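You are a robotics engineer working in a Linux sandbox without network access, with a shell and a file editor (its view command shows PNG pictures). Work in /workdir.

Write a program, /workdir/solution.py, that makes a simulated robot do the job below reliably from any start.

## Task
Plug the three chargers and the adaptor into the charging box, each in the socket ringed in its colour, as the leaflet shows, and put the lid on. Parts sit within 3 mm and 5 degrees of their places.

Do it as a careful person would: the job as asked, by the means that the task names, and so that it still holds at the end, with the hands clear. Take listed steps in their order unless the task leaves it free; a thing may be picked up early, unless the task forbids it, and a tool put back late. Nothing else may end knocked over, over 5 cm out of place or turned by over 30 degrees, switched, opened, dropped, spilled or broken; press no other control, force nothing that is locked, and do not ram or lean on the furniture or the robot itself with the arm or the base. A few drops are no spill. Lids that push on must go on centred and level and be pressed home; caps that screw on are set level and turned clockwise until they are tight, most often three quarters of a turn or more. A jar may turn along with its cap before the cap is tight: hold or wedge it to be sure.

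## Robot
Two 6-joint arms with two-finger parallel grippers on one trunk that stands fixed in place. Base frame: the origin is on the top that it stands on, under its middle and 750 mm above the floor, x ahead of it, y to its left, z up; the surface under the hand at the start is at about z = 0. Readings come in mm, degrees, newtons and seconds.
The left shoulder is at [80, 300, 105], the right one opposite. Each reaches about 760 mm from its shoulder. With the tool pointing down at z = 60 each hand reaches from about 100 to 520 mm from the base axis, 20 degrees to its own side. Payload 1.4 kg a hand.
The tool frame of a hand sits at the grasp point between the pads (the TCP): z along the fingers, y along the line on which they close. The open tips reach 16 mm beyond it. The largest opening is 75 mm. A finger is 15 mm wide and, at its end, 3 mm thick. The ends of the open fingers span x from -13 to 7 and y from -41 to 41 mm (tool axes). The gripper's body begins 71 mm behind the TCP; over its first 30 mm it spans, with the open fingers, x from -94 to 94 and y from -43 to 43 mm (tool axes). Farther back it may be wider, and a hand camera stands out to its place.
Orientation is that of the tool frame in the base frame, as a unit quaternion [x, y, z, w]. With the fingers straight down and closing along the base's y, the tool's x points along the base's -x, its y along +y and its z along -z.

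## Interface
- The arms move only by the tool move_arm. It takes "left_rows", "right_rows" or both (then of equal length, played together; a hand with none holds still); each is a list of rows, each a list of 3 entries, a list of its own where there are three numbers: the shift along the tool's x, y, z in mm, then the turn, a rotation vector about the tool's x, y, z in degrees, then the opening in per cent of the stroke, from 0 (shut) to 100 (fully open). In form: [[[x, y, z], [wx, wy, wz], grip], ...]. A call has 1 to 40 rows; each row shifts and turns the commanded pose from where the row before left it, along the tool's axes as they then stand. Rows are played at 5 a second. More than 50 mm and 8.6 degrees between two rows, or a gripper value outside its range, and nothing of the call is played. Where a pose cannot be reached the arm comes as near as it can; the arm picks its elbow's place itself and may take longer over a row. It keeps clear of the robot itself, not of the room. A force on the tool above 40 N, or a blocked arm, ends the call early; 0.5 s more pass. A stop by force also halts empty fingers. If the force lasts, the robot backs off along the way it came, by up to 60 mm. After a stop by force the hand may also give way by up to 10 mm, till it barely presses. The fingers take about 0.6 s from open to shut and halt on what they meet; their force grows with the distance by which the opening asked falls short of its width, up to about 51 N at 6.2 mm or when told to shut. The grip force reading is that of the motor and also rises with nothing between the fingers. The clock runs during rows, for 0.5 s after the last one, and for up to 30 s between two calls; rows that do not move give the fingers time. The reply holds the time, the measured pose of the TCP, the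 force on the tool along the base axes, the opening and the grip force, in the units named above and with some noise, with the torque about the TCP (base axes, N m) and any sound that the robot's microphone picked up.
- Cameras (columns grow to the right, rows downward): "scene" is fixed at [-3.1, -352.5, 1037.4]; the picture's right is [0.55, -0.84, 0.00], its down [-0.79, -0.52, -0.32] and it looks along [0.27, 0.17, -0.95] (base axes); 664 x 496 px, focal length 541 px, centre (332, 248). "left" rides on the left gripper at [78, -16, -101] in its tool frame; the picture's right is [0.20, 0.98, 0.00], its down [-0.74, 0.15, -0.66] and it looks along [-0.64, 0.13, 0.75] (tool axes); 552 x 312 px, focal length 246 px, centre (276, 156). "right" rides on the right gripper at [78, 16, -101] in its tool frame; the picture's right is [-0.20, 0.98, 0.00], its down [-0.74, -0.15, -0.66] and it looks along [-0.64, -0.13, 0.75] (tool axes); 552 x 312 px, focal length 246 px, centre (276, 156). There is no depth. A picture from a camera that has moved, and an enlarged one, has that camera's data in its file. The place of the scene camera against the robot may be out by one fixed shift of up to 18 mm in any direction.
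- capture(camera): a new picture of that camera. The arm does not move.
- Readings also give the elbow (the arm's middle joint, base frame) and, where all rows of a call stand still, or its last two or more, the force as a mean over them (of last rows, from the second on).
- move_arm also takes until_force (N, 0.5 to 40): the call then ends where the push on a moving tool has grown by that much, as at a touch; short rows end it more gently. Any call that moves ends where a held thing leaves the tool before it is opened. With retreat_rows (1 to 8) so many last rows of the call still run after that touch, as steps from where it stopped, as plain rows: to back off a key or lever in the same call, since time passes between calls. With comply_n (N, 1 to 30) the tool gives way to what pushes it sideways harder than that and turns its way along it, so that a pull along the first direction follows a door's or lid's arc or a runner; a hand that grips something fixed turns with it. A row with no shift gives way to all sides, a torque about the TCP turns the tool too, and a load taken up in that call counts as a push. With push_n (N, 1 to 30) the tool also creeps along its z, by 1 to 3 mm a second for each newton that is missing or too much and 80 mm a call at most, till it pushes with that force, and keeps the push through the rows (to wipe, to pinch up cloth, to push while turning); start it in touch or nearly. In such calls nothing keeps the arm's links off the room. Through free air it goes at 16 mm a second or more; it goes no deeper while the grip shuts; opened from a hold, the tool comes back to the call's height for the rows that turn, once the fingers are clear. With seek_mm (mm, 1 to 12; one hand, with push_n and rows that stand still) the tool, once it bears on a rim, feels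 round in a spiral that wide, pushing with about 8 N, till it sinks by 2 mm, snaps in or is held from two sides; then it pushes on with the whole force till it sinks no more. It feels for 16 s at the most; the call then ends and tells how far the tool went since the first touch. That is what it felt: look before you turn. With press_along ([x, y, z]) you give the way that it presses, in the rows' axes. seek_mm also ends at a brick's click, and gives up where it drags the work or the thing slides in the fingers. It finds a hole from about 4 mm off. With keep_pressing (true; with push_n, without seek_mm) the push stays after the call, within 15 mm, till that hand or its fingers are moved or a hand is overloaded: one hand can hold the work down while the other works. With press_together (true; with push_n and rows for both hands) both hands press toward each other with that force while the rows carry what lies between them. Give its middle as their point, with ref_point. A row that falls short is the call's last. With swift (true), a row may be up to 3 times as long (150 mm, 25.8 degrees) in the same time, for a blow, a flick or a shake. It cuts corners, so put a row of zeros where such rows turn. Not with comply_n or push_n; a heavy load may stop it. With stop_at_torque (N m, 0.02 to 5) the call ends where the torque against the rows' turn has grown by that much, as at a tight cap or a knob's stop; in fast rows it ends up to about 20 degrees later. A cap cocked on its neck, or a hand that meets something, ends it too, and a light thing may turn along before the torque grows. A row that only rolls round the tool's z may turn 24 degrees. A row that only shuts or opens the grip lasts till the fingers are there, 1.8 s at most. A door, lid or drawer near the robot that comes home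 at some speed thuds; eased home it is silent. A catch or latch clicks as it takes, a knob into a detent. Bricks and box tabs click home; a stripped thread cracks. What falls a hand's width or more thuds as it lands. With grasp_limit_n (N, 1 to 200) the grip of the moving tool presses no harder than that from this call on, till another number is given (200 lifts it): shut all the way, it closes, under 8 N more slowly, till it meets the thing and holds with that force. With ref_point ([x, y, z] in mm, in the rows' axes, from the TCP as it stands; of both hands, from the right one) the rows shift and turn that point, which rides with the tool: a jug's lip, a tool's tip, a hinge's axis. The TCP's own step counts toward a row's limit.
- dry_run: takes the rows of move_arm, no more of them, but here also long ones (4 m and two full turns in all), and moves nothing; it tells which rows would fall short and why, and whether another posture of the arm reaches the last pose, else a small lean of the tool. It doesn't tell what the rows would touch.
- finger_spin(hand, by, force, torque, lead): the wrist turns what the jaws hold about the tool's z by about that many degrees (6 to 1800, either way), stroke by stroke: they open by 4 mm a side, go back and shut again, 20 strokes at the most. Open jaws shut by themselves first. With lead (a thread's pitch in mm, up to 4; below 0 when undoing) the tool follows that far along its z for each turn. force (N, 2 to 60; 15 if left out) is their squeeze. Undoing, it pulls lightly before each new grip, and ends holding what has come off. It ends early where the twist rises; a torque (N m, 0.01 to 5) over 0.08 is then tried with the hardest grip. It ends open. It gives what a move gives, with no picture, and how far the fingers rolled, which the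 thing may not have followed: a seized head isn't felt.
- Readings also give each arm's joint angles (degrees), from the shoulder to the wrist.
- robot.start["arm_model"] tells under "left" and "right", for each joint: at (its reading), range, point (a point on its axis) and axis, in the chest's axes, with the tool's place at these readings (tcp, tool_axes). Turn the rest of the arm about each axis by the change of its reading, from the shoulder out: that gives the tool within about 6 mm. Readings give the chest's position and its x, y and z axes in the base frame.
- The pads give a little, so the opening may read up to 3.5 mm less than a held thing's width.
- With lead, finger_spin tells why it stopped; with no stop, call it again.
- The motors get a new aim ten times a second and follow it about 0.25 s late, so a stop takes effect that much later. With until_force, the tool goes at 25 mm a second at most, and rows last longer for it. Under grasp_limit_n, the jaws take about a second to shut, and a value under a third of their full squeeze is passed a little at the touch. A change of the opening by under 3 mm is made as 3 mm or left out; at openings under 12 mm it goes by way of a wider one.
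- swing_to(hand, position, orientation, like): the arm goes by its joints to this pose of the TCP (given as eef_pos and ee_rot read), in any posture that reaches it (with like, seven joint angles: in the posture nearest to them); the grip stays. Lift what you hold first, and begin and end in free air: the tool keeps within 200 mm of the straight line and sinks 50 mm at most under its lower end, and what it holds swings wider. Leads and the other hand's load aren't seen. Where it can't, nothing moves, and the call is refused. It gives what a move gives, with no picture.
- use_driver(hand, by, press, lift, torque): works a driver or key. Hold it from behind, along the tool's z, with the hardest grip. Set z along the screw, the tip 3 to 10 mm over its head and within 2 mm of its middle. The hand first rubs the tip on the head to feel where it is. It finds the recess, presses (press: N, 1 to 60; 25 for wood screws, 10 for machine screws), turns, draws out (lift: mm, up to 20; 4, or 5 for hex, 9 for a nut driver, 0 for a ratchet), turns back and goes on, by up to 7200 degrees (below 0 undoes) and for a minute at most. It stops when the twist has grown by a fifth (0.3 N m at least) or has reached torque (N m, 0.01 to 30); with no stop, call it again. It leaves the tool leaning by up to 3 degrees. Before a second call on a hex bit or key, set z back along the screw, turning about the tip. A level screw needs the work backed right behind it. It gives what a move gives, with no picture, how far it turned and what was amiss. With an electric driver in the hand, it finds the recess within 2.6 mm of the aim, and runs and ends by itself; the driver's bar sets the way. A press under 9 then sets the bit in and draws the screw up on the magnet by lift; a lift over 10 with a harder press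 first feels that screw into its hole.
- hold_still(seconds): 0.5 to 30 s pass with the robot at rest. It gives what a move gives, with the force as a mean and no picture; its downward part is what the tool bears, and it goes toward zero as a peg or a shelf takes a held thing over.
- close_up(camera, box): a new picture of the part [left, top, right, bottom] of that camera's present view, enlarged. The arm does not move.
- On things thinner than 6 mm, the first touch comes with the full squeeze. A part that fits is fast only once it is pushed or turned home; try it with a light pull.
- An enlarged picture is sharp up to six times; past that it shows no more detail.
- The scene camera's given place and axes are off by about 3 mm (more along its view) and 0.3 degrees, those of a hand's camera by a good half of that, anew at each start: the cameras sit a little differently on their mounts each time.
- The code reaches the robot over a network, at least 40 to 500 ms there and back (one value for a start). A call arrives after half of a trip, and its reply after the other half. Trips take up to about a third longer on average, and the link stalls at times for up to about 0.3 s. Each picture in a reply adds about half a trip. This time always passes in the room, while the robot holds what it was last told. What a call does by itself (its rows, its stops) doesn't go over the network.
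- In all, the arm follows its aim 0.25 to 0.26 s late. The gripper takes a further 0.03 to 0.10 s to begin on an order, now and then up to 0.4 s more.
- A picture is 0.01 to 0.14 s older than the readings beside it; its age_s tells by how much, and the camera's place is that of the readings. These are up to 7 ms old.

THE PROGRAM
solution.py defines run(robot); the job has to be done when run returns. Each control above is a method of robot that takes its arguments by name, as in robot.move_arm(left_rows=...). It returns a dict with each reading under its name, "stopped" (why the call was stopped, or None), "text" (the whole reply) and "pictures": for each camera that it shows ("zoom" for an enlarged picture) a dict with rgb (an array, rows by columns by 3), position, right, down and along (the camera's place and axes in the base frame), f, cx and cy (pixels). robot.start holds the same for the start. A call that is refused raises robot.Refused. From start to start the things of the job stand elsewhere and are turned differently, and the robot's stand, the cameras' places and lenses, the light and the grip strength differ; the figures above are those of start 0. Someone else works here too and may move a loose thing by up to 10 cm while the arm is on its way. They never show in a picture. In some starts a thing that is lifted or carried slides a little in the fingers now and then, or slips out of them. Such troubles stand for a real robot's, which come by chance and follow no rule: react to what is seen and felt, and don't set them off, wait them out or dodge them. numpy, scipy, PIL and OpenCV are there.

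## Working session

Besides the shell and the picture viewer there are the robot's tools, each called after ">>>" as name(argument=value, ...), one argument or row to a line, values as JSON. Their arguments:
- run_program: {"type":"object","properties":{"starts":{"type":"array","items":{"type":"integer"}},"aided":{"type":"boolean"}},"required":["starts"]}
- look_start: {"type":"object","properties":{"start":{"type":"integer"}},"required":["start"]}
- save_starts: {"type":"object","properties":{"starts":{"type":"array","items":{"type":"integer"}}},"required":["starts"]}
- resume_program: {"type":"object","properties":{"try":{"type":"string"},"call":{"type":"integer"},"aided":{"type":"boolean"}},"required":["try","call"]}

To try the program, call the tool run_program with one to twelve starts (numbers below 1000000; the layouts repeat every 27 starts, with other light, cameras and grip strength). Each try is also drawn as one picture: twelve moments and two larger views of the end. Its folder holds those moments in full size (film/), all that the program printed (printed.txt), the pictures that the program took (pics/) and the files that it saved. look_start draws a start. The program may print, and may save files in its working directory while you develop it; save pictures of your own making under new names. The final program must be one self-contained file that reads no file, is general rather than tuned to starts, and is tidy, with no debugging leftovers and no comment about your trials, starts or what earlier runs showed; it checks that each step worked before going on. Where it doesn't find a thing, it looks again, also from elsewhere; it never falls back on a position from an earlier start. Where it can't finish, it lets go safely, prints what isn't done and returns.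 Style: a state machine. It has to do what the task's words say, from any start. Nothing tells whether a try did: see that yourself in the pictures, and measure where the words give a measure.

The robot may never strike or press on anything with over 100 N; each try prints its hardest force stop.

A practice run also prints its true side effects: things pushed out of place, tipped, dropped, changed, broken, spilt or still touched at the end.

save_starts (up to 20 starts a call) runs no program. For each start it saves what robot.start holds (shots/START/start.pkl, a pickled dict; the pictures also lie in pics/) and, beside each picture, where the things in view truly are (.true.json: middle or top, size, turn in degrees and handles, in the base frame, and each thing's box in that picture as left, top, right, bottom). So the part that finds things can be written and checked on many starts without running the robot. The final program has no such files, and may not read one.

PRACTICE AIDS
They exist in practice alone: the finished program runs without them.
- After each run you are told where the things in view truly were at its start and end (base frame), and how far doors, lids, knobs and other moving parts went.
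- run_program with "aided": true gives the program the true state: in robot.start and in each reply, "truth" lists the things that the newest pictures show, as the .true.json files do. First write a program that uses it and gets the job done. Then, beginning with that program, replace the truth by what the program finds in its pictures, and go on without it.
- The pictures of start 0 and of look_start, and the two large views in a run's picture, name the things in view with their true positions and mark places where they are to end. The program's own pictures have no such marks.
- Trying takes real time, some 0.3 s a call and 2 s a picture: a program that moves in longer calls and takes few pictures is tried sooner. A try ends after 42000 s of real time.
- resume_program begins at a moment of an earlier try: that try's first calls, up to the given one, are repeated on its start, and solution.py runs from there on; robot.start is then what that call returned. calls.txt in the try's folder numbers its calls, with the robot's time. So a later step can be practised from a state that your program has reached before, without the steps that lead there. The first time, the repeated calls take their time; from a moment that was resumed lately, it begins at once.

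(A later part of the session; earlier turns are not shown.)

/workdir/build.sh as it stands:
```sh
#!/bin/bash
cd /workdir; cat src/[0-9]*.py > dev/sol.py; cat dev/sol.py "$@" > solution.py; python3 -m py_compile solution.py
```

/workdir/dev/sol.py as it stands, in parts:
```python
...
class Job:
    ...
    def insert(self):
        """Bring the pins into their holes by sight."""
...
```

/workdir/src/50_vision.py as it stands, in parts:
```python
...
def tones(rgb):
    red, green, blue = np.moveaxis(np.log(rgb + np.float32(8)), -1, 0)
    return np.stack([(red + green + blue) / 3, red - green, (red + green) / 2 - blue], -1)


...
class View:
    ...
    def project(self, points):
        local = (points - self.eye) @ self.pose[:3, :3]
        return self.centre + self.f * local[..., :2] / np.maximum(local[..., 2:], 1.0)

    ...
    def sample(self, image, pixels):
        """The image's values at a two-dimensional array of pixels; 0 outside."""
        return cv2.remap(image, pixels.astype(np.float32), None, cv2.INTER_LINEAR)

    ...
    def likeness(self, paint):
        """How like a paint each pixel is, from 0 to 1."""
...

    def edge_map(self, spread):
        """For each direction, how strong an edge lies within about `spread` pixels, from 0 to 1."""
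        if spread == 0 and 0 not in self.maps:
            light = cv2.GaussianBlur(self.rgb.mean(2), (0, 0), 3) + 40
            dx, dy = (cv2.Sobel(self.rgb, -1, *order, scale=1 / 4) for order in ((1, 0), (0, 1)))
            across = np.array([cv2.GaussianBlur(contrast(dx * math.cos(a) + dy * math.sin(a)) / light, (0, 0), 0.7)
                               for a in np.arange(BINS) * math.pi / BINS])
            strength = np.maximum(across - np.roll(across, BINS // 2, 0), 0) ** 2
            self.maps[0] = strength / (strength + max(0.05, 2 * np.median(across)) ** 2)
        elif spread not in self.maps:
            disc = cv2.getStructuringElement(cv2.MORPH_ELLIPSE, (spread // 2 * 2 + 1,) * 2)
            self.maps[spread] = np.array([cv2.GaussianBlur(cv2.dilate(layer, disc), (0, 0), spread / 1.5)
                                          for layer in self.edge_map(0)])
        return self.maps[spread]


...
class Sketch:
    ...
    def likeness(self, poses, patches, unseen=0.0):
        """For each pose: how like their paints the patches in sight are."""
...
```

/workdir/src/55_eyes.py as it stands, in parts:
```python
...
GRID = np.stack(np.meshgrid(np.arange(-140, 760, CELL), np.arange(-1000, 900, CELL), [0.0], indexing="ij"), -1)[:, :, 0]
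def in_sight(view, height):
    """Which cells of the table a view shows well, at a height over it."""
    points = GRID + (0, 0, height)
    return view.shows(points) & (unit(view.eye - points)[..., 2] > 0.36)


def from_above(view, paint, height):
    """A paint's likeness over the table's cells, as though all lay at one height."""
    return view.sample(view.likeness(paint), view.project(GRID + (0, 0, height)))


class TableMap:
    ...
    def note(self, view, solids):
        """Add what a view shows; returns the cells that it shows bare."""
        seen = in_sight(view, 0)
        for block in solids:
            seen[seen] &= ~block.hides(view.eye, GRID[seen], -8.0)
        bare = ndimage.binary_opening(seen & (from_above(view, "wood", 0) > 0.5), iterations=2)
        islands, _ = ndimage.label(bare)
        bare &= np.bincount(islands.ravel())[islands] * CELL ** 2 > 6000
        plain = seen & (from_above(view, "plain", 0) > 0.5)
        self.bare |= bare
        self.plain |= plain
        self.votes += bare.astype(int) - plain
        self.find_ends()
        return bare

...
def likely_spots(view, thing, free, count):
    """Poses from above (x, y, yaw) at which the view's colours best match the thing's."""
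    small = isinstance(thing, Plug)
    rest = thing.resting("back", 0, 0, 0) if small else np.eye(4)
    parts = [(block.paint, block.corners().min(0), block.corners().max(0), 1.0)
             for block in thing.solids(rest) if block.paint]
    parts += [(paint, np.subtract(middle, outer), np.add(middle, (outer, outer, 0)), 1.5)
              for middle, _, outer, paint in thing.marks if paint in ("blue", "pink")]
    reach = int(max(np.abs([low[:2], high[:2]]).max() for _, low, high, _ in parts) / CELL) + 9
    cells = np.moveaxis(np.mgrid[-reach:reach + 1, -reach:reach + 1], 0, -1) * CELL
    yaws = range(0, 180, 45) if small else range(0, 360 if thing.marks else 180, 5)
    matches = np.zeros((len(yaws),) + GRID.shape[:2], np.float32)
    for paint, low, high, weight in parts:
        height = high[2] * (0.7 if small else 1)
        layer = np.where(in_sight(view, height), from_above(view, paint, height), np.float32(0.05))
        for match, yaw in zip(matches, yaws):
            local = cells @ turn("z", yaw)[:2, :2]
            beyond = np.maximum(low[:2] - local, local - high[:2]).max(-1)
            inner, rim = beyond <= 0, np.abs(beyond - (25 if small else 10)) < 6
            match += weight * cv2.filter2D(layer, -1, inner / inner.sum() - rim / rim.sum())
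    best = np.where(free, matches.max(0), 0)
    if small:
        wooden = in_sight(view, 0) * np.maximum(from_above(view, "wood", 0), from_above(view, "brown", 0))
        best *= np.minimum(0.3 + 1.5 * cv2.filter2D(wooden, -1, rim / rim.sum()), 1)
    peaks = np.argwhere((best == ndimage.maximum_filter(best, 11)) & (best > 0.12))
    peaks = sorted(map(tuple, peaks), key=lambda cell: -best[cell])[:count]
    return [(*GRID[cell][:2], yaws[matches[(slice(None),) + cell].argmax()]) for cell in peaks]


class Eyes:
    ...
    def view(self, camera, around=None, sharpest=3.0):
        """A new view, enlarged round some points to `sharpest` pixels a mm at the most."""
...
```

```bash
cd /workdir && cat src/40_arm.py; cat dev/tail.py; cat dev/verdict.py
```

```text
# ---------------------------------------------------------------- moving an arm

class Arm:
    """One arm: its calibrated kinematics, what it holds, and its moves."""

    # Doubt about the joints' zeros, the base's place and lean, and the camera's place.
    DOUBT = np.r_[np.radians([2.0] * 6), 10, 10, 4, np.radians([0.4, 0.4, 0.05]), 1.2, 1.2, 1.2]

    def __init__(self, link, side):
        self.link, self.side = link, side
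        self.errors, self.sightings = np.zeros(len(self.DOUBT)), []
        self.opening = STROKE
        self.held = None
        self.gripped = self.in_hand = None  # the held thing's pose as it was taken, and as last seen
        self.home = self.upright(50 if side == "left" else -20)
        self.aimed = self.joints()  # the command, as joint readings

    @staticmethod
    def upright(yaw):
        """Joint readings with the hand drawn in, high over the table."""
        return np.radians([yaw, -10, 8, 85, 0, 0])

    def reading(self, name):
        return self.link.readings[f"{self.side}_{name}"]

    def width(self):
        return float(self.reading("width"))

    def joints(self):
        read = pose(Rotation.from_quat(self.reading("ee_rot")).as_matrix(), self.reading("eef_pos"))
        return solve_joints(pose(None, -BASES[self.side]) @ read)

    def base(self, errors=None):
        return nudged(pose(None, BASES[self.side]), (self.errors if errors is None else errors)[6:12])

    def mount(self, errors=None):
        return pose(None, (self.errors if errors is None else errors)[12:]) @ camera_mount(self.side)

    def tool(self, q=None, errors=None):
        """Where the tool truly is at these joint readings."""
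        errors = self.errors if errors is None else errors
        return self.base(errors) @ link_frames((self.joints() if q is None else q) + errors[:6])[3]

    def solve(self, tool):
        return solve_joints(inverse(self.base()) @ tool) - self.errors[:6]

    def forget(self):
        self.errors, self.sightings = np.zeros(len(self.DOUBT)), []

    def calibrate(self, camera):
        """Refit the arm's errors, given where its camera truly is now."""
        self.sightings.append((self.joints(), camera))
        q = np.array([joints for joints, _ in self.sightings])
        seen = np.array([where for _, where in self.sightings])

        def misfit(scaled):
            errors = scaled * self.DOUBT
            tools, true = self.tool(q, errors), seen @ inverse(self.mount(errors))
            turns = Rotation.from_matrix(true[:, :3, :3] @ np.swapaxes(tools[:, :3, :3], 1, 2))
            misses = np.c_[(true - tools)[:, :3, 3] / 1.0, np.degrees(turns.as_rotvec()) / 0.3]
            return np.r_[(misses / (1 + misses ** 2 / 9) ** 0.25).ravel(), scaled]

        self.errors = least_squares(misfit, self.errors / self.DOUBT).x * self.DOUBT

    def balls(self, q, opening):
        """Centres (n, m, 3) and radii (m) of the balls of hand and links; the links come last."""
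        *links, tool = [self.base() @ frame for frame in link_frames(np.atleast_2d(q) + self.errors[:6])]
        parts = [(tool, hand_balls(self.side, opening))] + list(zip(links[::-1], LINK_BALLS[::-1]))
        return (np.concatenate([carry(frame, balls[:, :3]) for frame, balls in parts], 1),
                np.concatenate([balls[:, 3] for _, balls in parts]))

    def load(self):
        """Points on what the hand holds, in the tool's frame, or None."""
        return None if self.held is None else carry(self.in_hand, self.held.surface())

    def grip_value(self):
        return float(np.clip(100 * self.opening / STROKE, 0, 100))

    def rows(self, path):
        """A path of joint readings as steps of the tool from the present command."""
        tools = link_frames(np.vstack([self.aimed, path]))[3]
        steps = inverse(tools[:-1]) @ tools[1:]
        turns = np.degrees(Rotation.from_matrix(steps[:, :3, :3]).as_rotvec())
        return [[step[:3, 3].round(3).tolist(), twist.round(3).tolist(), self.grip_value()]
                for step, twist in zip(steps, turns)]

    def play(self, path, **options):
        """Command a path of joint readings, one row each; returns why it stopped early, or None."""
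        rows = self.rows(path)
        for first in range(0, len(rows), 40):
            stopped = self.link.move(self.side, rows[first:first + 40], **options)
            self.aimed = self.joints() if stopped else path[:first + 40][-1]
            if stopped:
                return stopped
        return None

    def go(self, path):
        """Move through free air along a path that begins where the arm is."""
        stopped = self.play(np.vstack([in_rows([self.aimed, self.joints()])[:-1], path]))
        self.aimed = self.joints()
        if stopped:
            raise (Setback if "left the tool" in stopped else Blocked)(f"the {self.side} arm was {stopped}")

    def set_opening(self, opening):
        self.opening = min(opening, STROKE)
        self.play([self.aimed] * 3)

    def line(self, goal, pace=20.0, **options):
        """Move the command straight on by as much as the tool lacks of a pose, by pace mm a row."""
        distance, angle = gap(self.tool(), goal)
        count = math.ceil(max(distance / pace, angle / 6, 1))
        start, step = self.tool(self.aimed), offset(self.tool(), goal)
        path = self.solve(np.array([nudged(start, step * k / count) for k in range(1, count + 1)]))
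        if joint_margin(path[-1]) < -4 or np.isnan(path).any():
            raise Setback(f"the {self.side} arm cannot reach its aim")
        stopped = self.play(np.vstack([path, path[-1]]), **options)
        if gap(self.tool(self.aimed), self.tool())[0] > 16 and np.linalg.norm(self.reading("wrist_force")) < 4:
            self.aimed = self.joints()  # the robot has cut the command short
        return stopped

    def settle(self, goal, within=1.0, tries=4, pace=20.0):
        """Move to a pose and make up for the joints' friction, which is worst in height."""
        for _ in range(tries):
            miss = offset(self.tool(), goal)
            if np.linalg.norm(miss * (1, 1, 0.4, 40, 40, 60)) < within:
                break
            stopped = self.line(goal, pace)
            if stopped:
                raise Setback(f"the {self.side} arm was stopped: {stopped}")
        if gap(self.tool(), goal)[0] > 9:
            raise Setback(f"the {self.side} arm stays short of its aim")

    def sink(self, goal):
        """Go down to a pose; returns whether the tool got near it without meeting anything."""
        for _ in range(2):
            if self.line(goal, 5, until_force=14):
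                return False
            if self.tool()[2, 3] < goal[2, 3] + 11:
                return True
            if self.push() > 5:
                return False
        return False

    def margin(self, q):
        """How far joint readings lie inside what the arm can and may do, in degrees or mm."""
        return np.minimum(joint_margin(q), leave_to_go(self.side, np.nan_to_num(q)))

    def headroom(self, tool, most):
        """How far, up to `most`, the tool can rise straight from a pose."""
        heights = np.linspace(most, min(most, 30), 10)
        fine = self.margin(self.solve(np.array([shift(z=height) @ tool for height in heights]))) > 0.5
        return heights[fine.argmax() if fine.any() else -1]

    def allows(self, goals):
        """Ask the robot to which of these joint readings it would go."""
        lead_in = np.linspace(self.aimed, goals[0], 7)[1:-1]
        return self.link.in_reach(self.side, self.rows(np.vstack([lead_in, goals])))[len(lead_in):]

    def steer(self, q, rows):
        """Move the command evenly to joint readings, whether or not the tool can follow."""
        rows = max(rows, len(in_rows([self.aimed, q])))
        return self.play(np.vstack([np.linspace(self.aimed, q, rows + 1)[1:], q, q]))

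    def relax(self):
        """Take back what was commanded beyond where the tool has got to."""
        self.steer(self.joints(), 2)

    def push(self):
        """The force with which the tool bears down."""
        return float(self.reading("wrist_force")[2])


class Link:
    """The calls to the robot, its newest readings, and what it has heard."""

    def __init__(self, robot):
        self.robot, self.sounds = robot, ""
        self.readings = {name: value for name, value in robot.start.items() if name != "pictures"}

    def move(self, side, rows, **options):
        try:
            reply = self.robot.move_arm(**{f"{side}_rows": rows}, **options)
        except self.robot.Refused as refusal:
            raise Setback(f"a move was refused: {refusal}") from None
        self.readings.update(reply)
        self.sounds += "".join(line for line in reply["text"].splitlines() if line.startswith("heard"))
        return reply["stopped"]

    def in_reach(self, side, rows):
        """For each row, whether the robot would get there."""
        try:
            short = re.search(r"short: row ([\d, ]+)", self.robot.dry_run(**{f"{side}_rows": rows})["text"])
        except self.robot.Refused as refusal:
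            raise Setback(f"a dry run was refused: {refusal}") from None
        numbers = re.findall(r"\d+", short[1]) if short else []
        return np.array([str(k + 1) not in numbers for k in range(len(rows))])

    def picture(self, camera, box=None):
        if box is None:
            return self.robot.capture(camera=camera)["pictures"][camera]
        return self.robot.close_up(camera=camera, box=box)["pictures"]["zoom"]




# ======================================================= dev hooks
import pickle as _pk, time as _time, traceback as _tb, functools as _ft, os as _os
np.set_printoptions(precision=1,suppress=True,linewidth=200)
_NAMES={'blue':'blue charger','black':'black charger','pink':'pink charger','grey':'grey adaptor','box':'charging box','holder':'charger holder','lid':'charging box lid'}
_S=dict(truth={},calls=0,job=None,log=[],n=0,state='',fits=[],pic=None)
def _true(thing):
    t=_S['truth'].get(_NAMES.get(thing.name))
    if t is None: return None
    if isinstance(thing,Plug): return np.array(t['centre'])
    return np.array(t['centre'])*[1,1,0]
def _mid(thing,P): return carry(P,(thing.middle[0],0,(thing.size[2]-19)/2)) if isinstance(thing,Plug) else P[:3,3]
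def _log(*a): _S['log'].append(f"[{_S['calls']}] "+' '.join(str(x) for x in a))
class _Robot:
    def __init__(s,r): s.r=r; s.start=r.start; s.Refused=r.Refused; s.note(r.start)
    def note(s,rep):
        for t in rep.get('truth') or []: _S['truth'][t['name']]=t
    def __getattr__(s,n):
        def f(**k):
            rep=getattr(s.r,n)(**k); _S['calls']+=1; s.note(rep)
            if n=='move_arm':
                o={a:b for a,b in k.items() if 'rows' not in a}; side='left' if 'left_rows' in k else 'right'
                txt=[l for l in rep['text'].split('\n') if not l.startswith(('left','right','chest','clock','stops so far'))]
                if rep['stopped'] or o or txt or abs(rep[side+'_wrist_force'][2])>9: _log('   move',o,np.array(rep[side+'_wrist_force']),np.array(rep[side+'_ft_torque'])*10,txt)
            if n=='dry_run' and 'short' in rep['text']: _log('   dry',rep['text'][:150])
            return rep
        return f
def _draw(f,tag):
    v=f.view; im=v.rgb.clip(0,255).astype(np.uint8); im=cv2.resize(im,None,fx=1.5,fy=1.5,interpolation=cv2.INTER_CUBIC)
    for p,w in zip((f.sketch.pixels+.5)*1.5-.5,f.sketch.weights): cv2.circle(im,tuple((p*16).clip(-1e6,1e6).astype(int).tolist()),15,(0,255,0) if w>.5 else (255,255,0),-1,cv2.LINE_AA,4)
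    cv2.imwrite(f'f{_S["calls"]:03d}_{tag}.jpg',im[:,:,::-1],[1,88])
def _ev(f):
    k=f.sketch; P=f.pose[None]; w,st=k.strength(P,0,slice(None)); x=''
    if isinstance(f.thing,Plug): n,ps=f.pins(); x=f' ha{k.likeness(P,[k.halo])[0]:.2f} pin{n:.0f}/{ps:.2f}'
    return f'm{f.merit:.2f} sh{w[0]/k.whole:.2f} st{st[0]:.2f} li{k.likeness(P,k.patches)[0]:.2f}'+x
def _report(f,tag):
    if f is None: _log(' ',tag,'none'); return
    if getattr(f,'told',0): return
    f.told=1; t=_true(f.thing); e='' if t is None else _mid(f.thing,f.pose)-t; o=offset(f.start,f.pose)
    _log(' ',tag,f.thing.name,_ev(f),'moved',o[:3],np.degrees(o[3:]),'err',e,*(['true',_S['truth'][_NAMES[f.thing.name]]['centre'],_S['truth'][_NAMES[f.thing.name]].get('tilt')] if f.held and t is not None else []))
    _draw(f,f'{tag}_{f.thing.name}')
    v=f.view; _S['fits'].append(dict(call=_S['calls'],tag=tag,name=f.thing.name,pic=v.picture,cam=v.pose,wood=v.wood0,fingers=v.fingers,balls=v.balls0,start=f.start,doubt=f.doubt.parts,others=[(b.half,b.radius,b.frame) for b in f.others],held=f.held,pose=f.pose,truth=_S['truth'].get(_NAMES.get(f.thing.name))))
_vi=View.__init__
def _vinit(s,picture,camera,wood,fingers=(),balls=()):
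    _vi(s,picture,camera,wood,fingers,balls); s.picture={k:picture[k] for k in('rgb','f','cx','cy')}; s.wood0=wood; s.balls0=balls
View.__init__=_vinit
_depth=[0]
def _wrap(cls,name,after):
    old=getattr(cls,name)
    @_ft.wraps(old)
    def new(s,*a,**k):
        _depth[0]+=1
        try: r=old(s,*a,**k)
        finally: _depth[0]-=1
        after(s,r,*a); return r
    setattr(cls,name,new)
_wrap(Eyes,'identify',lambda s,r,*a:_report(r,'identify'))
_wrap(Fit,'polish',lambda s,r,*a:_depth[0]==0 and _report(r,'held' if r.held else 'fit'))
def _settled(s,r,goal,*a):
    o=offset(s.tool(),goal); _log('   settle',o[:3],np.degrees(o[3:]))
_old_settle=Arm.settle
def _settle(s,goal,*a,**k):
    c=_S['calls']; _old_settle(s,goal,*a,**k); o=offset(s.tool(),goal); _log('   settle',_S['calls']-c,o[:3],np.degrees(o[3:]))
Arm.settle=_settle
_old_cal=Arm.calibrate
def _cal(s,c):
    before=offset(s.tool(),c@inverse(s.mount())); _old_cal(s,c); _log('   cal',np.degrees(s.joints()).round(),'pre',before[:3],np.degrees(before[3:]))
    if len(s.sightings)==6: _log('   errors',np.degrees(s.errors[:6]),s.errors[6:9],np.degrees(s.errors[9:12]),s.errors[12:],'res',np.array([gap(s.tool(q)@s.mount(),c) for q,c in s.sightings]).T.tolist().__repr__()[:0],np.array([gap(s.tool(q)@s.mount(),c) for q,c in s.sightings]).max(0))
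Arm.calibrate=_cal
_olm=Job.lid_miss
def _lm(s,w):
    r=_olm(s,w); _log('   lid_miss',np.array(r),_S['truth']['charging box lid']['centre'],_S['truth']['charging box']['centre']); return r
Job.lid_miss=_lm
def _tilt(T): return round(math.degrees(math.atan2(T[2,0],-T[2,2])))
_print=print
def print(*a,**k): _log(*a); _print(*a,**k) if str(a[0])[0]!=' ' else None
import io as _io, zlib as _z, base64 as _b64
_SNAP=None
class _P(_pk.Pickler):
    def persistent_id(s,o):
        if isinstance(o,_Robot): return 'robot'
        if isinstance(o,type) and o.__module__==Job.__module__: return o.__name__
def _snap(job,n):
    b=_io.BytesIO(); _P(b).dump((job,n,_S['calls'],_S['truth'])); open(f'snap_{_S["calls"]:03d}_{n}.bin','wb').write(_z.compress(b.getvalue()))
def _unsnap(data,robot):
    class U(_pk.Unpickler):
        def persistent_load(s,i): return robot if i=='robot' else globals()[i]
    return U(_io.BytesIO(_z.decompress(data))).load()
def run(robot):
    t0=_time.time(); robot=_Robot(robot)
    if _SNAP:
        job,n,_S['calls'],_S['truth']=_unsnap(_b64.b64decode(_SNAP),robot); state=getattr(job,n)
        upgrade(job)
        if '_patch' in globals(): state=_patch(job) or state
    else: job=Job(robot); state=job.begin
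    _S['job']=job
    try:
        while state:
            n=state.__name__; x=''
            if n=='take': x=f'{job.part.name} {job.arm.side} w{job.grasp.width} tilt {_tilt(job.part.pose@job.grasp.frame)} q{np.degrees(job.arm.solve(job.part.pose@job.grasp.frame)).round()}'
            if n in('set_down','insert','cover'): x=f'{job.station.kind} {job.station.pose[:3,3].round()} tilt {_tilt(job.hand_for(job.station.pose))} q{np.degrees(job.arm.solve(job.hand_for(job.station.pose))).round()}'
            _snap(job,n); _log('==',n,x,f"t={job.link.readings['clock']:.0f} real={_time.time()-t0:.0f}")
            try: state=state()
            except Setback as setback:
                _log('!! SETBACK',setback); _print('setback',n,setback,end='; '); state=job.recover(setback)
    except Exception: _log(_tb.format_exc()); _print(_tb.format_exc()[-300:])
    finally:
        open('log.txt','w').write('\n'.join(_S['log'])+'\n'); _pk.dump(_S['fits'],open('fits.pkl','wb'))
import sys,glob,re; sys.path.insert(0,'/workdir/dev')
from snap import *
Z={'blue charger':(88,42),'black charger':(36,46),'pink charger':(-16,44),'grey adaptor':(-84,43),'charging box lid':(0,94)}
for d in sorted(sum([glob.glob(f'/workdir/runs/{a}*') for a in sys.argv[1:]],[])):
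    fs=sorted(glob.glob(d+'/snap_*.bin'),key=lambda f:int(f.split('snap_')[1].split('_')[0]))
    if not fs: continue
    j=load(fs[-1]); t=j.truth; b=np.array(t['charging box']['centre']); out=''
    for n,(y,z) in Z.items():
        e=np.array(t[n]['centre'])-[b[0],b[1]+y,z]; out+=f" {n.split()[0][:4]}{'' if np.abs(e).max()<1.5 else e.round().astype(int).tolist()}"
    if not __import__("os").path.exists(d+"/log.txt"): print(d,"NO LOG"); continue
    log=open(d+'/log.txt').read()
    F=[np.linalg.norm(np.array(x.split(),float)) for x in re.findall(r'move \{[^}]*\} \[([^\]]*)\]',log)]
    print(d.split('/')[-1],out,'| waiting',len(j.waiting),'setbacks',log.count('SETBACK'),'press_top',log.count('== press_top'),'takes',log.count('== take'),f'maxF {max(F+[0]):.0f}','EXC'*('Traceback' in log))
```

```bash
cd /workdir && cat src/60_planning.py
```

```text
# ---------------------------------------------------------------- free space

# The arms' feet and shoulders, and the scene camera's pole.
FIXTURES = make_feet().blocks + [Post(pose(None, base), 48, 140) for base in BASES.values()] + [
    Post(np.eye(4), 51, 55), Post(np.eye(4), 35, 105), Block((-300, -24, 0), (20, 24, 900))]
CLUTTER = 35.0  # the height of things that are no part of the job


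class World:
    """What is known of the table, and how much room an arm has over it."""

    def __init__(self, arms):
        self.arms = arms
        self.box, self.holder, self.lid = make_box(), make_holder(), make_lid()
        self.plugs = make_plugs()
        self.table = TableMap()
        self.chance = np.random.default_rng(0)
        self.shunned = []  # arms, poses of their tools that have not worked, and what these cost from now on

    def things(self, without=()):
        return [thing for thing in [self.box, self.holder, self.lid] + self.plugs
                if thing.pose is not None and thing not in without
                and all(thing is not arm.held for arm in self.arms.values())]

    def solids(self, without=()):
        blocks = [block for thing in self.things(without) for block in thing.solids()]
        if self.box.pose is not None:
            cord = self.box.pose @ standing(55, -108, -30)
            blocks += [Block((0, -12, 0), (length, 12, height), frame=cord) for length, height in ((45, 20), (300, 6))]
        return blocks + FIXTURES

    def over_box(self, point):
        return self.box.pose is not None and bool((np.abs(carry(inverse(self.box.pose), point)[:2]) < (50, 125)).all())

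    def astray(self, thing, place):
        """How far a place lies from the box, the holder and where a thing was last."""
        poses = [where for where in (self.box.pose, self.holder.pose, thing.last_pose) if where is not None]
        return min((np.linalg.norm(where[:2, 3] - place) for where in poses), default=0.0)

    def in_holder(self, thing):
        return isinstance(thing, Plug) and thing.face() == "bottom" and not self.over_box(thing.centre())

    def seats(self, thing):
        """The poses in which a plug or the lid may end."""
        if thing is self.lid:
            return [self.box.pose @ standing(0, 0, yaw, BOX_HEIGHT - LID_LIP) for yaw in (90, -90)]
        yaws = (90, -90) if thing.symmetric else (90,)
        return [self.box.pose @ standing(0, SOCKETS[thing.name], yaw, STRIP_TOP) for yaw in yaws]

    def socket_under(self, thing):
        """The seat of a plug whose pins already stand in their holes, or None."""
        for seat in self.seats(thing) if isinstance(thing, Plug) else ():
            step = offset(seat, thing.pose)
            if np.linalg.norm(step[:2]) < 5 and step[2] < PIN_LENGTH - 3 and gap(seat, thing.pose)[1] < 10:
                return seat
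        return None

    def plugged_in(self, plug, seat):
        """From now on the plug is part of the box."""
        self.box.blocks.append(plug.blocks[0].at(seat))
        self.plugs.remove(plug)

    def distance(self, points, radii, solids):
        """Room (n) that rows of balls (n, m, 3) have from the solids, the leaflet and the walls."""
        room = (self.table.room(points) - radii).min(1)
        low, high = (points - radii[:, None]).min(1), (points + radii[:, None]).max(1)
        for block in solids:
            corners = block.corners()
            near = ((low < corners.max(0) + 40) & (high > corners.min(0) - 40)).all(1)
            if near.any():
                room[near] = np.minimum(room[near], (block.distance(points[near]) - radii).min(1))
        return np.minimum(room, 40.0)

    def room_for(self, thing, where, without=()):
        """Room that a thing would have in a pose."""
        points = carry(where, thing.surface())[None]
        return self.distance(points, np.zeros(points.shape[1]), self.solids([thing, *without]))[0]

    def room(self, arm, q, opening, without=(), load=None):
        """Room from the things and height over the table at each of the joint readings q."""
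        points, radii = arm.balls(q, opening)
        points, radii = points[:, :-len(LINK_BALLS[0])], radii[:-len(LINK_BALLS[0])]
        room = leave_to_go(arm.side, np.atleast_2d(q))
        if load is not None:
            points = np.concatenate([points, carry(arm.tool(np.atleast_2d(q)), load)], 1)
            radii = np.r_[radii, np.zeros(len(load))]
        for other in self.arms.values():
            if other is not arm:
                centres, sizes = other.balls(other.home, STROKE)
                for centre, size in zip(centres[0, sizes > 20], sizes[sizes > 20]):
                    apart = np.linalg.norm(points[:, radii > 15] - centre, axis=-1)
                    room = np.minimum(room, (apart - radii[radii > 15] - size - 25).min(1))
        room = np.minimum(room, self.distance(points, radii, self.solids(without)))
        return room, (points[..., 2] - radii).min(1)


def raised(world, arm, q, height):
    """Joint readings that lift the tool straight up; it leans and drifts only where it must."""
    ways = np.array(sorted(itertools.product((0, 4, 9, 15), (0, -8, 8), np.arange(-6, 12, 1.5)), key=np.linalg.norm))
    path = [q]
    while (tool := arm.tool(path[-1]))[2, 3] < height - 1:
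        outward, rise = spin(2, path[-1][0])[:3, :3], min(15, height - tool[2, 3])
        options = arm.solve(np.array([nudged(tool, np.r_[outward @ (out, aside, rise), outward @ (0, -math.radians(lean), 0)])
                                      for out, aside, lean in ways]))
        fine = arm.margin(options) >= min(2.5, arm.margin(path[-1]))
        options = options[fine]
        if len(options) and not fine[0]:
            room = world.room(arm, np.vstack([path[-1], options]), arm.width(), load=arm.load())[0]
            options = options[room[1:] > min(room[0] - 1, 6)]
        if not len(options):
            break
        path.append(options[0])
    return path


def route(world, arm, goal, wanted=20.0):
    """Rows to the joint readings `goal` along the lowest path with room to spare."""
    start, load, opening = arm.joints(), arm.load(), arm.width()

    def drawn_in(q, posture):
        return np.r_[q[0], np.radians(posture), q[4:]]

    def candidates():
        yield [start, goal]
        climbs = [np.array(raised(world, arm, q, 240)) for q in (start, goal)]
        ends = [[list(climb[:1 + (arm.tool(climb)[:, 2, 3] < height - 7).sum()]) for climb in climbs]
                for height in (85, 115, 145, 185, 240)]
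        for posture, (up, down) in itertools.product((None, (0, 8, 62), (-15, 10, 55), (-35, 25, 50)), ends):
            yield up + ([drawn_in(q, posture) for q in (up[-1], down[-1])] if posture else []) + down[::-1]
        for up, down in ends * 60:
            via = up[-1] + world.chance.uniform(-0.2, 1.2, 6) * (down[-1] - up[-1]) + world.chance.normal(0, 0.2, 6)
            if best_spare < -7 and joint_margin(via) > 3:
                yield up + [via] + down[::-1]

    best, best_spare = None, -np.inf
    for corners in candidates():
        rows = in_rows(corners)
        fine = np.vstack([start, rows])
        fine = np.vstack([np.linspace(a, b, 4)[:-1] for a, b in zip(fine[:-1], fine[1:])])
        room = np.array(world.room(arm, fine, opening, load=load)) - [[0], [CLUTTER]]
        hand = carry(arm.tool(fine), [(0, 0, 0), (-96, 0, -75), (88, 0, -112)])[..., :2]
        near_ends = np.minimum(*[room[:, [end]] - 1.5 + 0.15 * np.linalg.norm(hand - hand[end], axis=-1).max(1)
                                 for end in (0, -1)])
        spare = (room - np.minimum(near_ends, wanted)).min()
        if spare >= 0:
            return rows
        if spare > best_spare and (room >= np.minimum(near_ends, 3)).all():
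            best, best_spare = rows, spare
    if best is None:
        raise Setback(f"no free way for the {arm.side} arm")
    return best


def viewpoints(world, arm, targets, distances, clutter=CLUTTER):
    """Joint readings from which the arm's camera sees the targets over its fingers, and their costs."""
    point, mount = targets.mean(0), arm.mount()
    ray = mount[:3, :3] @ unit((0, -0.3, 1))
    tools = np.array([pose(None, point) @ turn("z", yaw) @ turn("y", 180 + tilt) @ pose(None, -mount[:3, 3] - far * ray)
                      for yaw in range(0, 360, 15) for tilt in range(-30, 41, 10) for far in distances])
    q = arm.solve(tools)
    tools, q = tools[joint_margin(q) > 3], q[joint_margin(q) > 3]
    if not len(q):
        return q, np.zeros(0)
    room, height = world.room(arm, q, arm.width(), load=arm.load())
    room = np.minimum(room, height - clutter)
    eyes = (tools @ mount)[:, :3, 3]
    slant = np.degrees(np.arccos(unit(eyes - point)[:, 2]))
    blocks = world.solids()
    hidden = [np.any([block.hides(eye, targets, 0.5) for block in blocks], 0).mean() for eye in eyes]
    costs = (slant / 40) ** 2 + 4 * np.array(hidden) + 15 / np.maximum(room, 1)
    safe = room > (15 if arm.sightings else 35)
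    return q[safe], costs[safe]


# ---------------------------------------------------------------- grasps and regrasps

class Grasp:
    """The tool's pose in a thing's frame, with the width that the fingers close on.

    A grasp with slack lies askew to the faces and needs that much more width.
    """

    def __init__(self, frame, width, cost=0.0, slack=0.0):
        self.frame, self.width, self.cost, self.slack = frame, width, cost, slack

    def opening(self, spare):
        return min(STROKE, self.width + self.slack + 2 * spare)

    def squared(self, frame):
        """What becomes of a nearby tool pose when the fingers close and centre the thing."""
        closing = self.frame[:3, 1]
        along = unit(frame[:3, 2] - closing * (frame[:3, 2] @ closing))
        place = frame[:3, 3] + closing * ((self.frame[:3, 3] - frame[:3, 3]) @ closing)
        return pose(np.c_[np.cross(closing, along), closing, along], place)


def plug_grasps(plug, cramped):
    """Grasps across a plug's width or depth, from all round; where it is cramped, also by its edge."""
    grasps = []
    for axis, sign, angle in itertools.product((0, 1), (1, -1), range(-178, 180, 4)):
        closing, sideways = sign * np.eye(3)[axis], np.eye(3)[1 - axis]
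        along = math.sin(math.radians(angle)) * sideways - math.cos(math.radians(angle)) * np.eye(3)[2]
        across = np.cross(closing, along)
        middle = plug.middle * (1, 1, 1) if axis == 0 else plug.middle * (0.5, 1, 1)
        inside = plug.size / 2 - 5.0 - 6.5 * np.abs(across)
        places = [(10, 0, 0.0)] + [(3, 0, 0.2), (-1, 0, 0.6)] * (abs(angle) < 32)
        places += [(0, 0, 1.0), (2, -8, 1.5), (2, 8, 1.5)] * cramped
        for depth, aside, cost in places:
            tip = middle + np.clip(depth * along + aside * across, -inside, inside)
            frame = pose(np.c_[across, closing, along], tip - FINGER_TIP * along)
            grasps.append(Grasp(frame, plug.size[axis], cost))
    return grasps


def skewed(grasps):
    """Grasps that lean or turn off the faces: good only for moving a plug out of a tight place."""
    return [Grasp(grasp.frame @ shift(z=8) @ turn("x", lean) @ turn("z", yaw) @ shift(z=-8), grasp.width,
                  grasp.cost + 2, slack=(abs(lean) + abs(yaw)) / 3)
            for grasp in grasps for lean in (-20, -10, 0, 10, 20) for yaw in (-16, 0, 16) if lean or yaw]


def top_presses(plug):
    """Poses of the shut fingers on a plug's top, over its pins."""
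    return [Grasp(shift(z=plug.size[2]) @ turn("z", yaw) @ turn("y", 180 + tilt) @ shift(z=-FINGER_TIP), 0.0)
            for yaw in range(0, 360, 15) for tilt in range(-24, 25, 4)]


def lid_grasps():
    """Grasps across the middle of the lid's handle."""
    tip = shift(z=LID_TOP + 6)
    return [Grasp(tip @ turn("z", yaw) @ turn("y", 180 + tilt) @ shift(z=-FINGER_TIP), HANDLE_WIDTH)
            for yaw in (0, 180) for tilt in range(-36, 37, 4)]


class Station:
    """A pose in which a thing can rest: on the table, in the holder, in its socket or on the box's rim."""

    # The tool's tilt there, above 0 with the camera up; "top" is a plug in its socket, pressed from above.
    TILTS = {"table": (-63, 52), "holder": (-63, 52), "socket": (-31, 3), "top": (-25, 25), "rim": (-37, 37)}
    PUSHES = {"socket": 42.0, "top": 42.0, "rim": 28.0}  # N, as commanded

    def __init__(self, kind, where, cost=0.0):
        self.kind, self.pose, self.cost = kind, where, cost
        self.final = kind in self.PUSHES


def grasp_costs(world, arm, thing, stations, grasps, leeway=0.0, lowest=1.5):
    """How awkward each grasp is at each station; infinite where it cannot be made.

    Leeway (mm and degrees) is taken off the margins that are kept to the things and the joints' limits.
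    The hand stays higher than `lowest` over the table.
    """
    frames = np.array([grasp.frame for grasp in grasps])
    costs = np.full((len(stations), len(grasps)), np.inf)
    widths = np.array([grasp.opening(0) for grasp in grasps])
    square = np.array([not grasp.slack for grasp in grasps])
    batches = itertools.groupby(range(len(stations)), lambda i: (stations[i].kind, i * len(grasps) // 20000))
    for (kind, _), batch in batches:
        rows = np.array(list(batch))
        tools = np.array([stations[i].pose for i in rows])[:, None] @ frames
        tilt = np.degrees(np.arctan2(tools[..., 2, 0], -tools[..., 2, 2]))
        low, high = Station.TILTS[kind]
        i, j = np.nonzero((np.abs(tools[..., 2, 1]) < 0.45) & (tilt > low) & (tilt < high) & (square | (kind == "table")))
        if not len(i):
            continue
        tools, tilt = tools[i, j], tilt[i, j]
        q = arm.solve(tools)
        margin = np.minimum(joint_margin(q), arm.margin(arm.solve(shift(z=35) @ tools))) + leeway / 2
        for width in np.unique(widths):
            k = np.flatnonzero((margin > 3) & (widths[j] == width))
            if not len(k):
                continue
            opening = min(STROKE, width + (5 if kind == "socket" else 9))
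            room, height = world.room(arm, q[k], opening, without=[thing])
            room = room + leeway
            cost = 1 + 3 / np.maximum(room, 0.1) + 2 / (margin[k] - 2) + 1 / np.maximum(height + 1.5 - lowest, 0.1)
            if kind in Station.PUSHES:
                pressed = q[k] + Station.PUSHES[kind] * push_lead(q[k], (0, 0, 20))
                cost += np.clip((4 - arm.margin(pressed)) / 4, 0, 6)
            if kind == "socket":
                pins_abreast = np.abs(frames[j[k], 0, 1]) > 0.7
                pins_hidden = frames[j[k], 0, 0] * thing.middle[0] > 8
                cost += np.where(pins_abreast, ((tilt[k] + 14) / 14) ** 2, 1 + ((tilt[k] + 22) / 14) ** 2) + pins_hidden
            else:
                cost += (tilt[k] / (25 if kind in Station.PUSHES else 70)) ** 2
            for shunned_arm, tool, penalty in world.shunned:
                near = np.linalg.norm((tools[k] - tool)[:, :3] * (90, 90, 90, 1), axis=(1, 2)) < 22
                cost += np.where(near & (shunned_arm is arm), penalty, 0)
            costs[rows[i[k]], j[k]] = np.where((room > 1.0) & (height > lowest), cost, np.inf)
    return costs + [grasp.cost for grasp in grasps] + [[station.cost] for station in stations]


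class Regrasps:
    """The cheapest chain of grasps and stations that brings a plug or the lid to its seat."""

    # By way of the table, leeway, with skewed grasps, and the cost that is good enough.
    EFFORTS = ((False, 0.0, False, 11), (True, 0.0, False, 19), (True, 3.0, False, 30), (True, 1.5, True, np.inf))

    def __init__(self, world, thing, with_table, leeway, askew):
        self.world, self.thing, self.arms, self.leeway = world, thing, list(world.arms.values()), leeway
        if thing is world.lid:
            self.grasps = lid_grasps()
            self.stations = [Station("rim", seat) for seat in world.seats(thing)]
        else:
            self.grasps = plug_grasps(thing, leeway > 0)
            self.stations = [Station("socket", seat) for seat in world.seats(thing)] + self.holder_stations()
            if askew:
                options = skewed(self.grasps[::3])
                costs = np.min([self.costs_for(arm, [Station("table", thing.pose)], options)[0] for arm in self.arms], 0)
                self.grasps += [options[k] for k in np.argsort(costs)[:80]]
        self.stations += self.table_stations() if with_table else []
        self.costs = np.hstack([self.costs_for(arm, self.stations, self.grasps) for arm in self.arms])
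        self.remaining = np.array([0 if station.final else np.inf for station in self.stations])
        for _ in range(4):
            self.onward = (self.costs + self.remaining[:, None]).min(0)
            self.remaining = np.minimum(self.remaining, (self.costs + self.onward).min(1))

    def costs_for(self, arm, stations, grasps):
        return grasp_costs(self.world, arm, self.thing, stations, grasps, self.leeway)

    def holder_stations(self):
        holder, stations = self.world.holder, []
        if holder.pose is None:
            return []
        for x, yaw in itertools.product(range(-105, 106, 15), (0, 180)):
            where = holder.pose @ standing(x, 0, yaw, RAIL_TOP) @ shift(-self.thing.middle[0])
            if self.world.room_for(self.thing, where, [holder]) > 12:
                stations.append(Station("holder", where, abs(x) / 600))
        return stations

    def table_stations(self):
        """Free places on bare wood, near the way that the thing has to go."""
        world, thing = self.world, self.thing
        spots = world.table.bare_spots(60 if thing is world.lid else 40)
        flat = np.c_[spots, np.full(len(spots), 15.0)][:, None]
        spots = spots[world.distance(flat, np.array([45.0]), world.solids([thing])) > 12]
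        toward = world.box if thing is world.lid or world.holder.pose is None else world.holder
        detour = sum(np.linalg.norm(spots - end.pose[:2, 3], axis=1) for end in (thing, toward))
        chosen = []
        for k in np.argsort(detour):
            if len(chosen) < 16 and all(np.linalg.norm(spots[k] - spots[c]) > 65 for c in chosen):
                chosen.append(k)
        if thing is world.lid:
            rests = [standing(0, 0, yaw) for yaw in range(0, 360, 30)]
        else:
            faces = {"top": ("top", "back", "front"), "bottom": ("back", "front")}.get(thing.face(), (thing.face(),))
            rests = [thing.resting(face, 0, 0, yaw) for face in faces for yaw in range(0, 360, 30)]
        stations = [Station("table", shift(*spots[k]) @ rest, 0.5 + detour[k] / 1000) for k in chosen for rest in rests]
        if thing is world.lid:
            stations = [station for station in stations if world.room_for(thing, station.pose) > 15
                        and world.table.is_bare(carry(station.pose, thing.surface()))]
            stations += [Station("table", thing.first_pose), Station("table", thing.first_pose @ turn("z", 180))]
        return stations

    def first_grasp(self, favourite=None, bias=0.0):
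        """Cost, arm and grasp with which to take the thing from where it is."""
        here = [Station("table", self.thing.pose)]
        total = self.onward + np.hstack([self.costs_for(arm, here, self.grasps)[0] + bias * (arm is not favourite)
                                         for arm in self.arms])
        best = int(total.argmin())
        return total[best], self.arms[best // len(self.grasps)], self.grasps[best % len(self.grasps)]

    def next_station(self, arm, grasp, may_end=True):
        """Cost and station to which the arm best takes the thing that it holds with this grasp."""
        total = grasp_costs(self.world, arm, self.thing, self.stations, [grasp], self.leeway, -6.0)[:, 0] + self.remaining
        total[[station.final and not may_end for station in self.stations]] = np.inf
        best = int(total.argmin())
        return total[best], self.stations[best]
```

```bash
cd /workdir && cat dev/ed.py && python3 - <<'E'
import sys; sys.path.insert(0,'dev')
s=open('src/50_vision.py').read()
s=s.replace('''    def edge_map(self, spread):
''','''    def gleam(self):
        """How much lighter than wood each pixel is, and how much lighter its neighbourhood."""
        light = (tones(self.rgb) - self.wood)[..., 0]
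        near = [cv2.GaussianBlur(layer, (0, 0), 30) for layer in (light * self.clear, self.clear)]
        return light, np.maximum(near[0] / (near[1] + 1e-3), 0)

    def edge_map(self, spread):
''')
open('src/50_vision.py','w').write(s)
s=open('src/55_eyes.py').read()
s=s.replace('''def from_above(view, paint, height):
    """A paint's likeness over the table's cells, as though all lay at one height."""
    return view.sample(view.likeness(paint), view.project(GRID + (0, 0, height)))
''','''def from_above(view, image, height):
    """An image of a view laid over the table's cells, as though all in it were at one height."""
    return view.sample(image, view.project(GRID + (0, 0, height)))
''')
s=s.replace('from_above(view, "wood", 0) > 0.5','from_above(view, view.likeness("wood"), 0) > 0.5')
s=s.replace('from_above(view, "plain", 0) > 0.5','from_above(view, view.likeness("plain"), 0) > 0.5')
s=s.replace('''    matches = np.zeros((len(yaws),) + GRID.shape[:2], np.float32)
    for paint, low, high, weight in parts:
        height = high[2] * (0.7 if small else 1)
        layer = np.where(in_sight(view, height), from_above(view, paint, height), np.float32(0.05))
''','''    matches = np.zeros((len(yaws),) + GRID.shape[:2], np.float32)
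    dull, wooden = 1, np.maximum(view.likeness("wood"), view.likeness("brown"))
    if view.fingers and thing.name in ("black", "grey"):  # the lamp's gleam on the wood has their hue
        light, around = view.gleam()
        dull = np.clip((0.2 - light + around) / 0.5, 0, 1)
        wooden = np.maximum(wooden, np.clip(3 * (light - 0.05), 0, 0.6))
    for paint, low, high, weight in parts:
        height = high[2] * (0.7 if small else 1)
        layer = np.where(in_sight(view, height), from_above(view, dull * view.likeness(paint), height), np.float32(0.05))
''')
s=s.replace('''        wooden = in_sight(view, 0) * np.maximum(from_above(view, "wood", 0), from_above(view, "brown", 0))
        best *= np.minimum(0.3 + 1.5 * cv2.filter2D(wooden, -1, rim / rim.sum()), 1)
''','''        wooden = in_sight(view, 0) * from_above(view, wooden, 0)
        best *= np.minimum(0.3 + 1.5 * cv2.filter2D(wooden, -1, rim / rim.sum()), 1)
''')
open('src/55_eyes.py','w').write(s)
E
grep -n "from_above" src/*.py; ./build.sh dev/tail.py && time python3 dev/spotbench.py
```

```text
def sub(path,a,b,n=1):
    path='/workdir/src/'+path if '/' not in path else path
    s=open(path).read(); assert s.count(a)>=1,(path,a); open(path,'w').write(s.replace(a,b,n))
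def between(path,a,b,new):
    path='/workdir/src/'+path if '/' not in path else path
    s=open(path).read(); i=s.index(a); j=s.index(b,i+1); open(path,'w').write(s[:i]+new+s[j:])
src/55_eyes.py:15:def from_above(view, image, height):
src/55_eyes.py:37:        bare = ndimage.binary_opening(seen & (from_above(view, view.likeness("wood"), 0) > 0.5), iterations=2)
src/55_eyes.py:40:        plain = seen & (from_above(view, view.likeness("plain"), 0) > 0.5)
src/55_eyes.py:104:        layer = np.where(in_sight(view, height), from_above(view, dull * view.likeness(paint), height), np.float32(0.05))
src/55_eyes.py:112:        wooden = in_sight(view, 0) * from_above(view, wooden, 0)
black 51 first 20 top3 43 top6 47
grey 49 first 26 top3 49 top6 49
pink 47 first 46 top3 46 top6 46
blue 41 first 39 top3 39 top6 39
real	0m14.478s
user	0m12.994s
sys	0m1.884s
```

```bash
cd /workdir && sed -n 294,335p src/70_job.py; ./build.sh; wc solution.py; tail -12 solution.py
```

```text
            self.refine(holder, 5, 1.5, plug.centre())
        needed = Eyes.LIKELY if plug.merit > Eyes.SURE else max(Eyes.LIKELY, Eyes.SURE - 0.02 - 0.01 * self.setbacks)
        fit = self.eyes.identify(arm.side, plug, plug.centre(), odd_poses=True)
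        if fit.merit < needed:
            fit = self.eyes.search(arm.side, self.eyes.view(arm.side), plug, odd_poses=True)
        return fit is not None and fit.merit >= needed and self.found(plug, fit, fit.pose)

    def sight_box(self):
        """The lid will hide the box: measure it beforehand, from the posture that puts the lid on."""
        _, station = self.plan.next_station(self.arm, self.grasp)
        box = self.world.box
        if station.final and not self.world.over_box(self.part.centre()):
            tool = shift(z=25) @ station.pose @ self.grasp.frame
            self.travel(self.arm, raised(self.world, self.arm, self.arm.solve(tool), tool[2, 3] + 20)[-1])
            self.arm.settle(tool, 1.5, 2, 8)
            self.measure_box(self.eyes.view(self.arm.side, box.corners()))
            self.box_sighted = True
        return self.take

    def take(self):
        arm, part, grasp = self.arm, self.part, self.grasp
        self.inspected_by = None
        tool = part.pose @ grasp.frame
        room = self.world.room(arm, arm.solve(tool), grasp.opening(4.5), [part])[0][0]
        arm.set_opening(grasp.opening(np.clip(2 + room / 2, 3.5, 10)))
        clear = part.corners()[:, 2].max() - carry(tool, (0, 0, FINGER_TIP))[2]
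        height = self.hover(tool, max(25, clear + 14))
        for _ in range(3):
            self.follow(part, 2, 2)
            arm.settle(shift(z=min(height, clear + 7)) @ part.pose @ grasp.frame, 1.0, 4, 6)
            goal = shift(z=1.5) @ part.pose @ grasp.frame
            if arm.sink(goal):
                break
            arm.line(shift(z=height) @ goal, 8)
        else:
            raise Setback(f"the fingers met something at the {part.name} part")
        self.refine(part, 1, 1)
        arm.settle(part.pose @ grasp.frame, 1.2, 2)
        arm.gripped = arm.in_hand = inverse(grasp.squared(inverse(part.pose) @ arm.tool()))
        arm.set_opening(0)
        if not -5 < arm.width() - grasp.width < 2.5 + grasp.slack:
            raise Setback(f"the fingers did not close on the {part.name} part")
  2251  13420 113302 solution.py
            print("Not done: " + ", ".join(f"the {part.name} part" for part in self.waiting) + ".")
        return None


def run(robot):
    job = Job(robot)
    state = job.begin
    while state:
        try:
            state = state()
        except Setback as setback:
            state = job.recover(setback)
```

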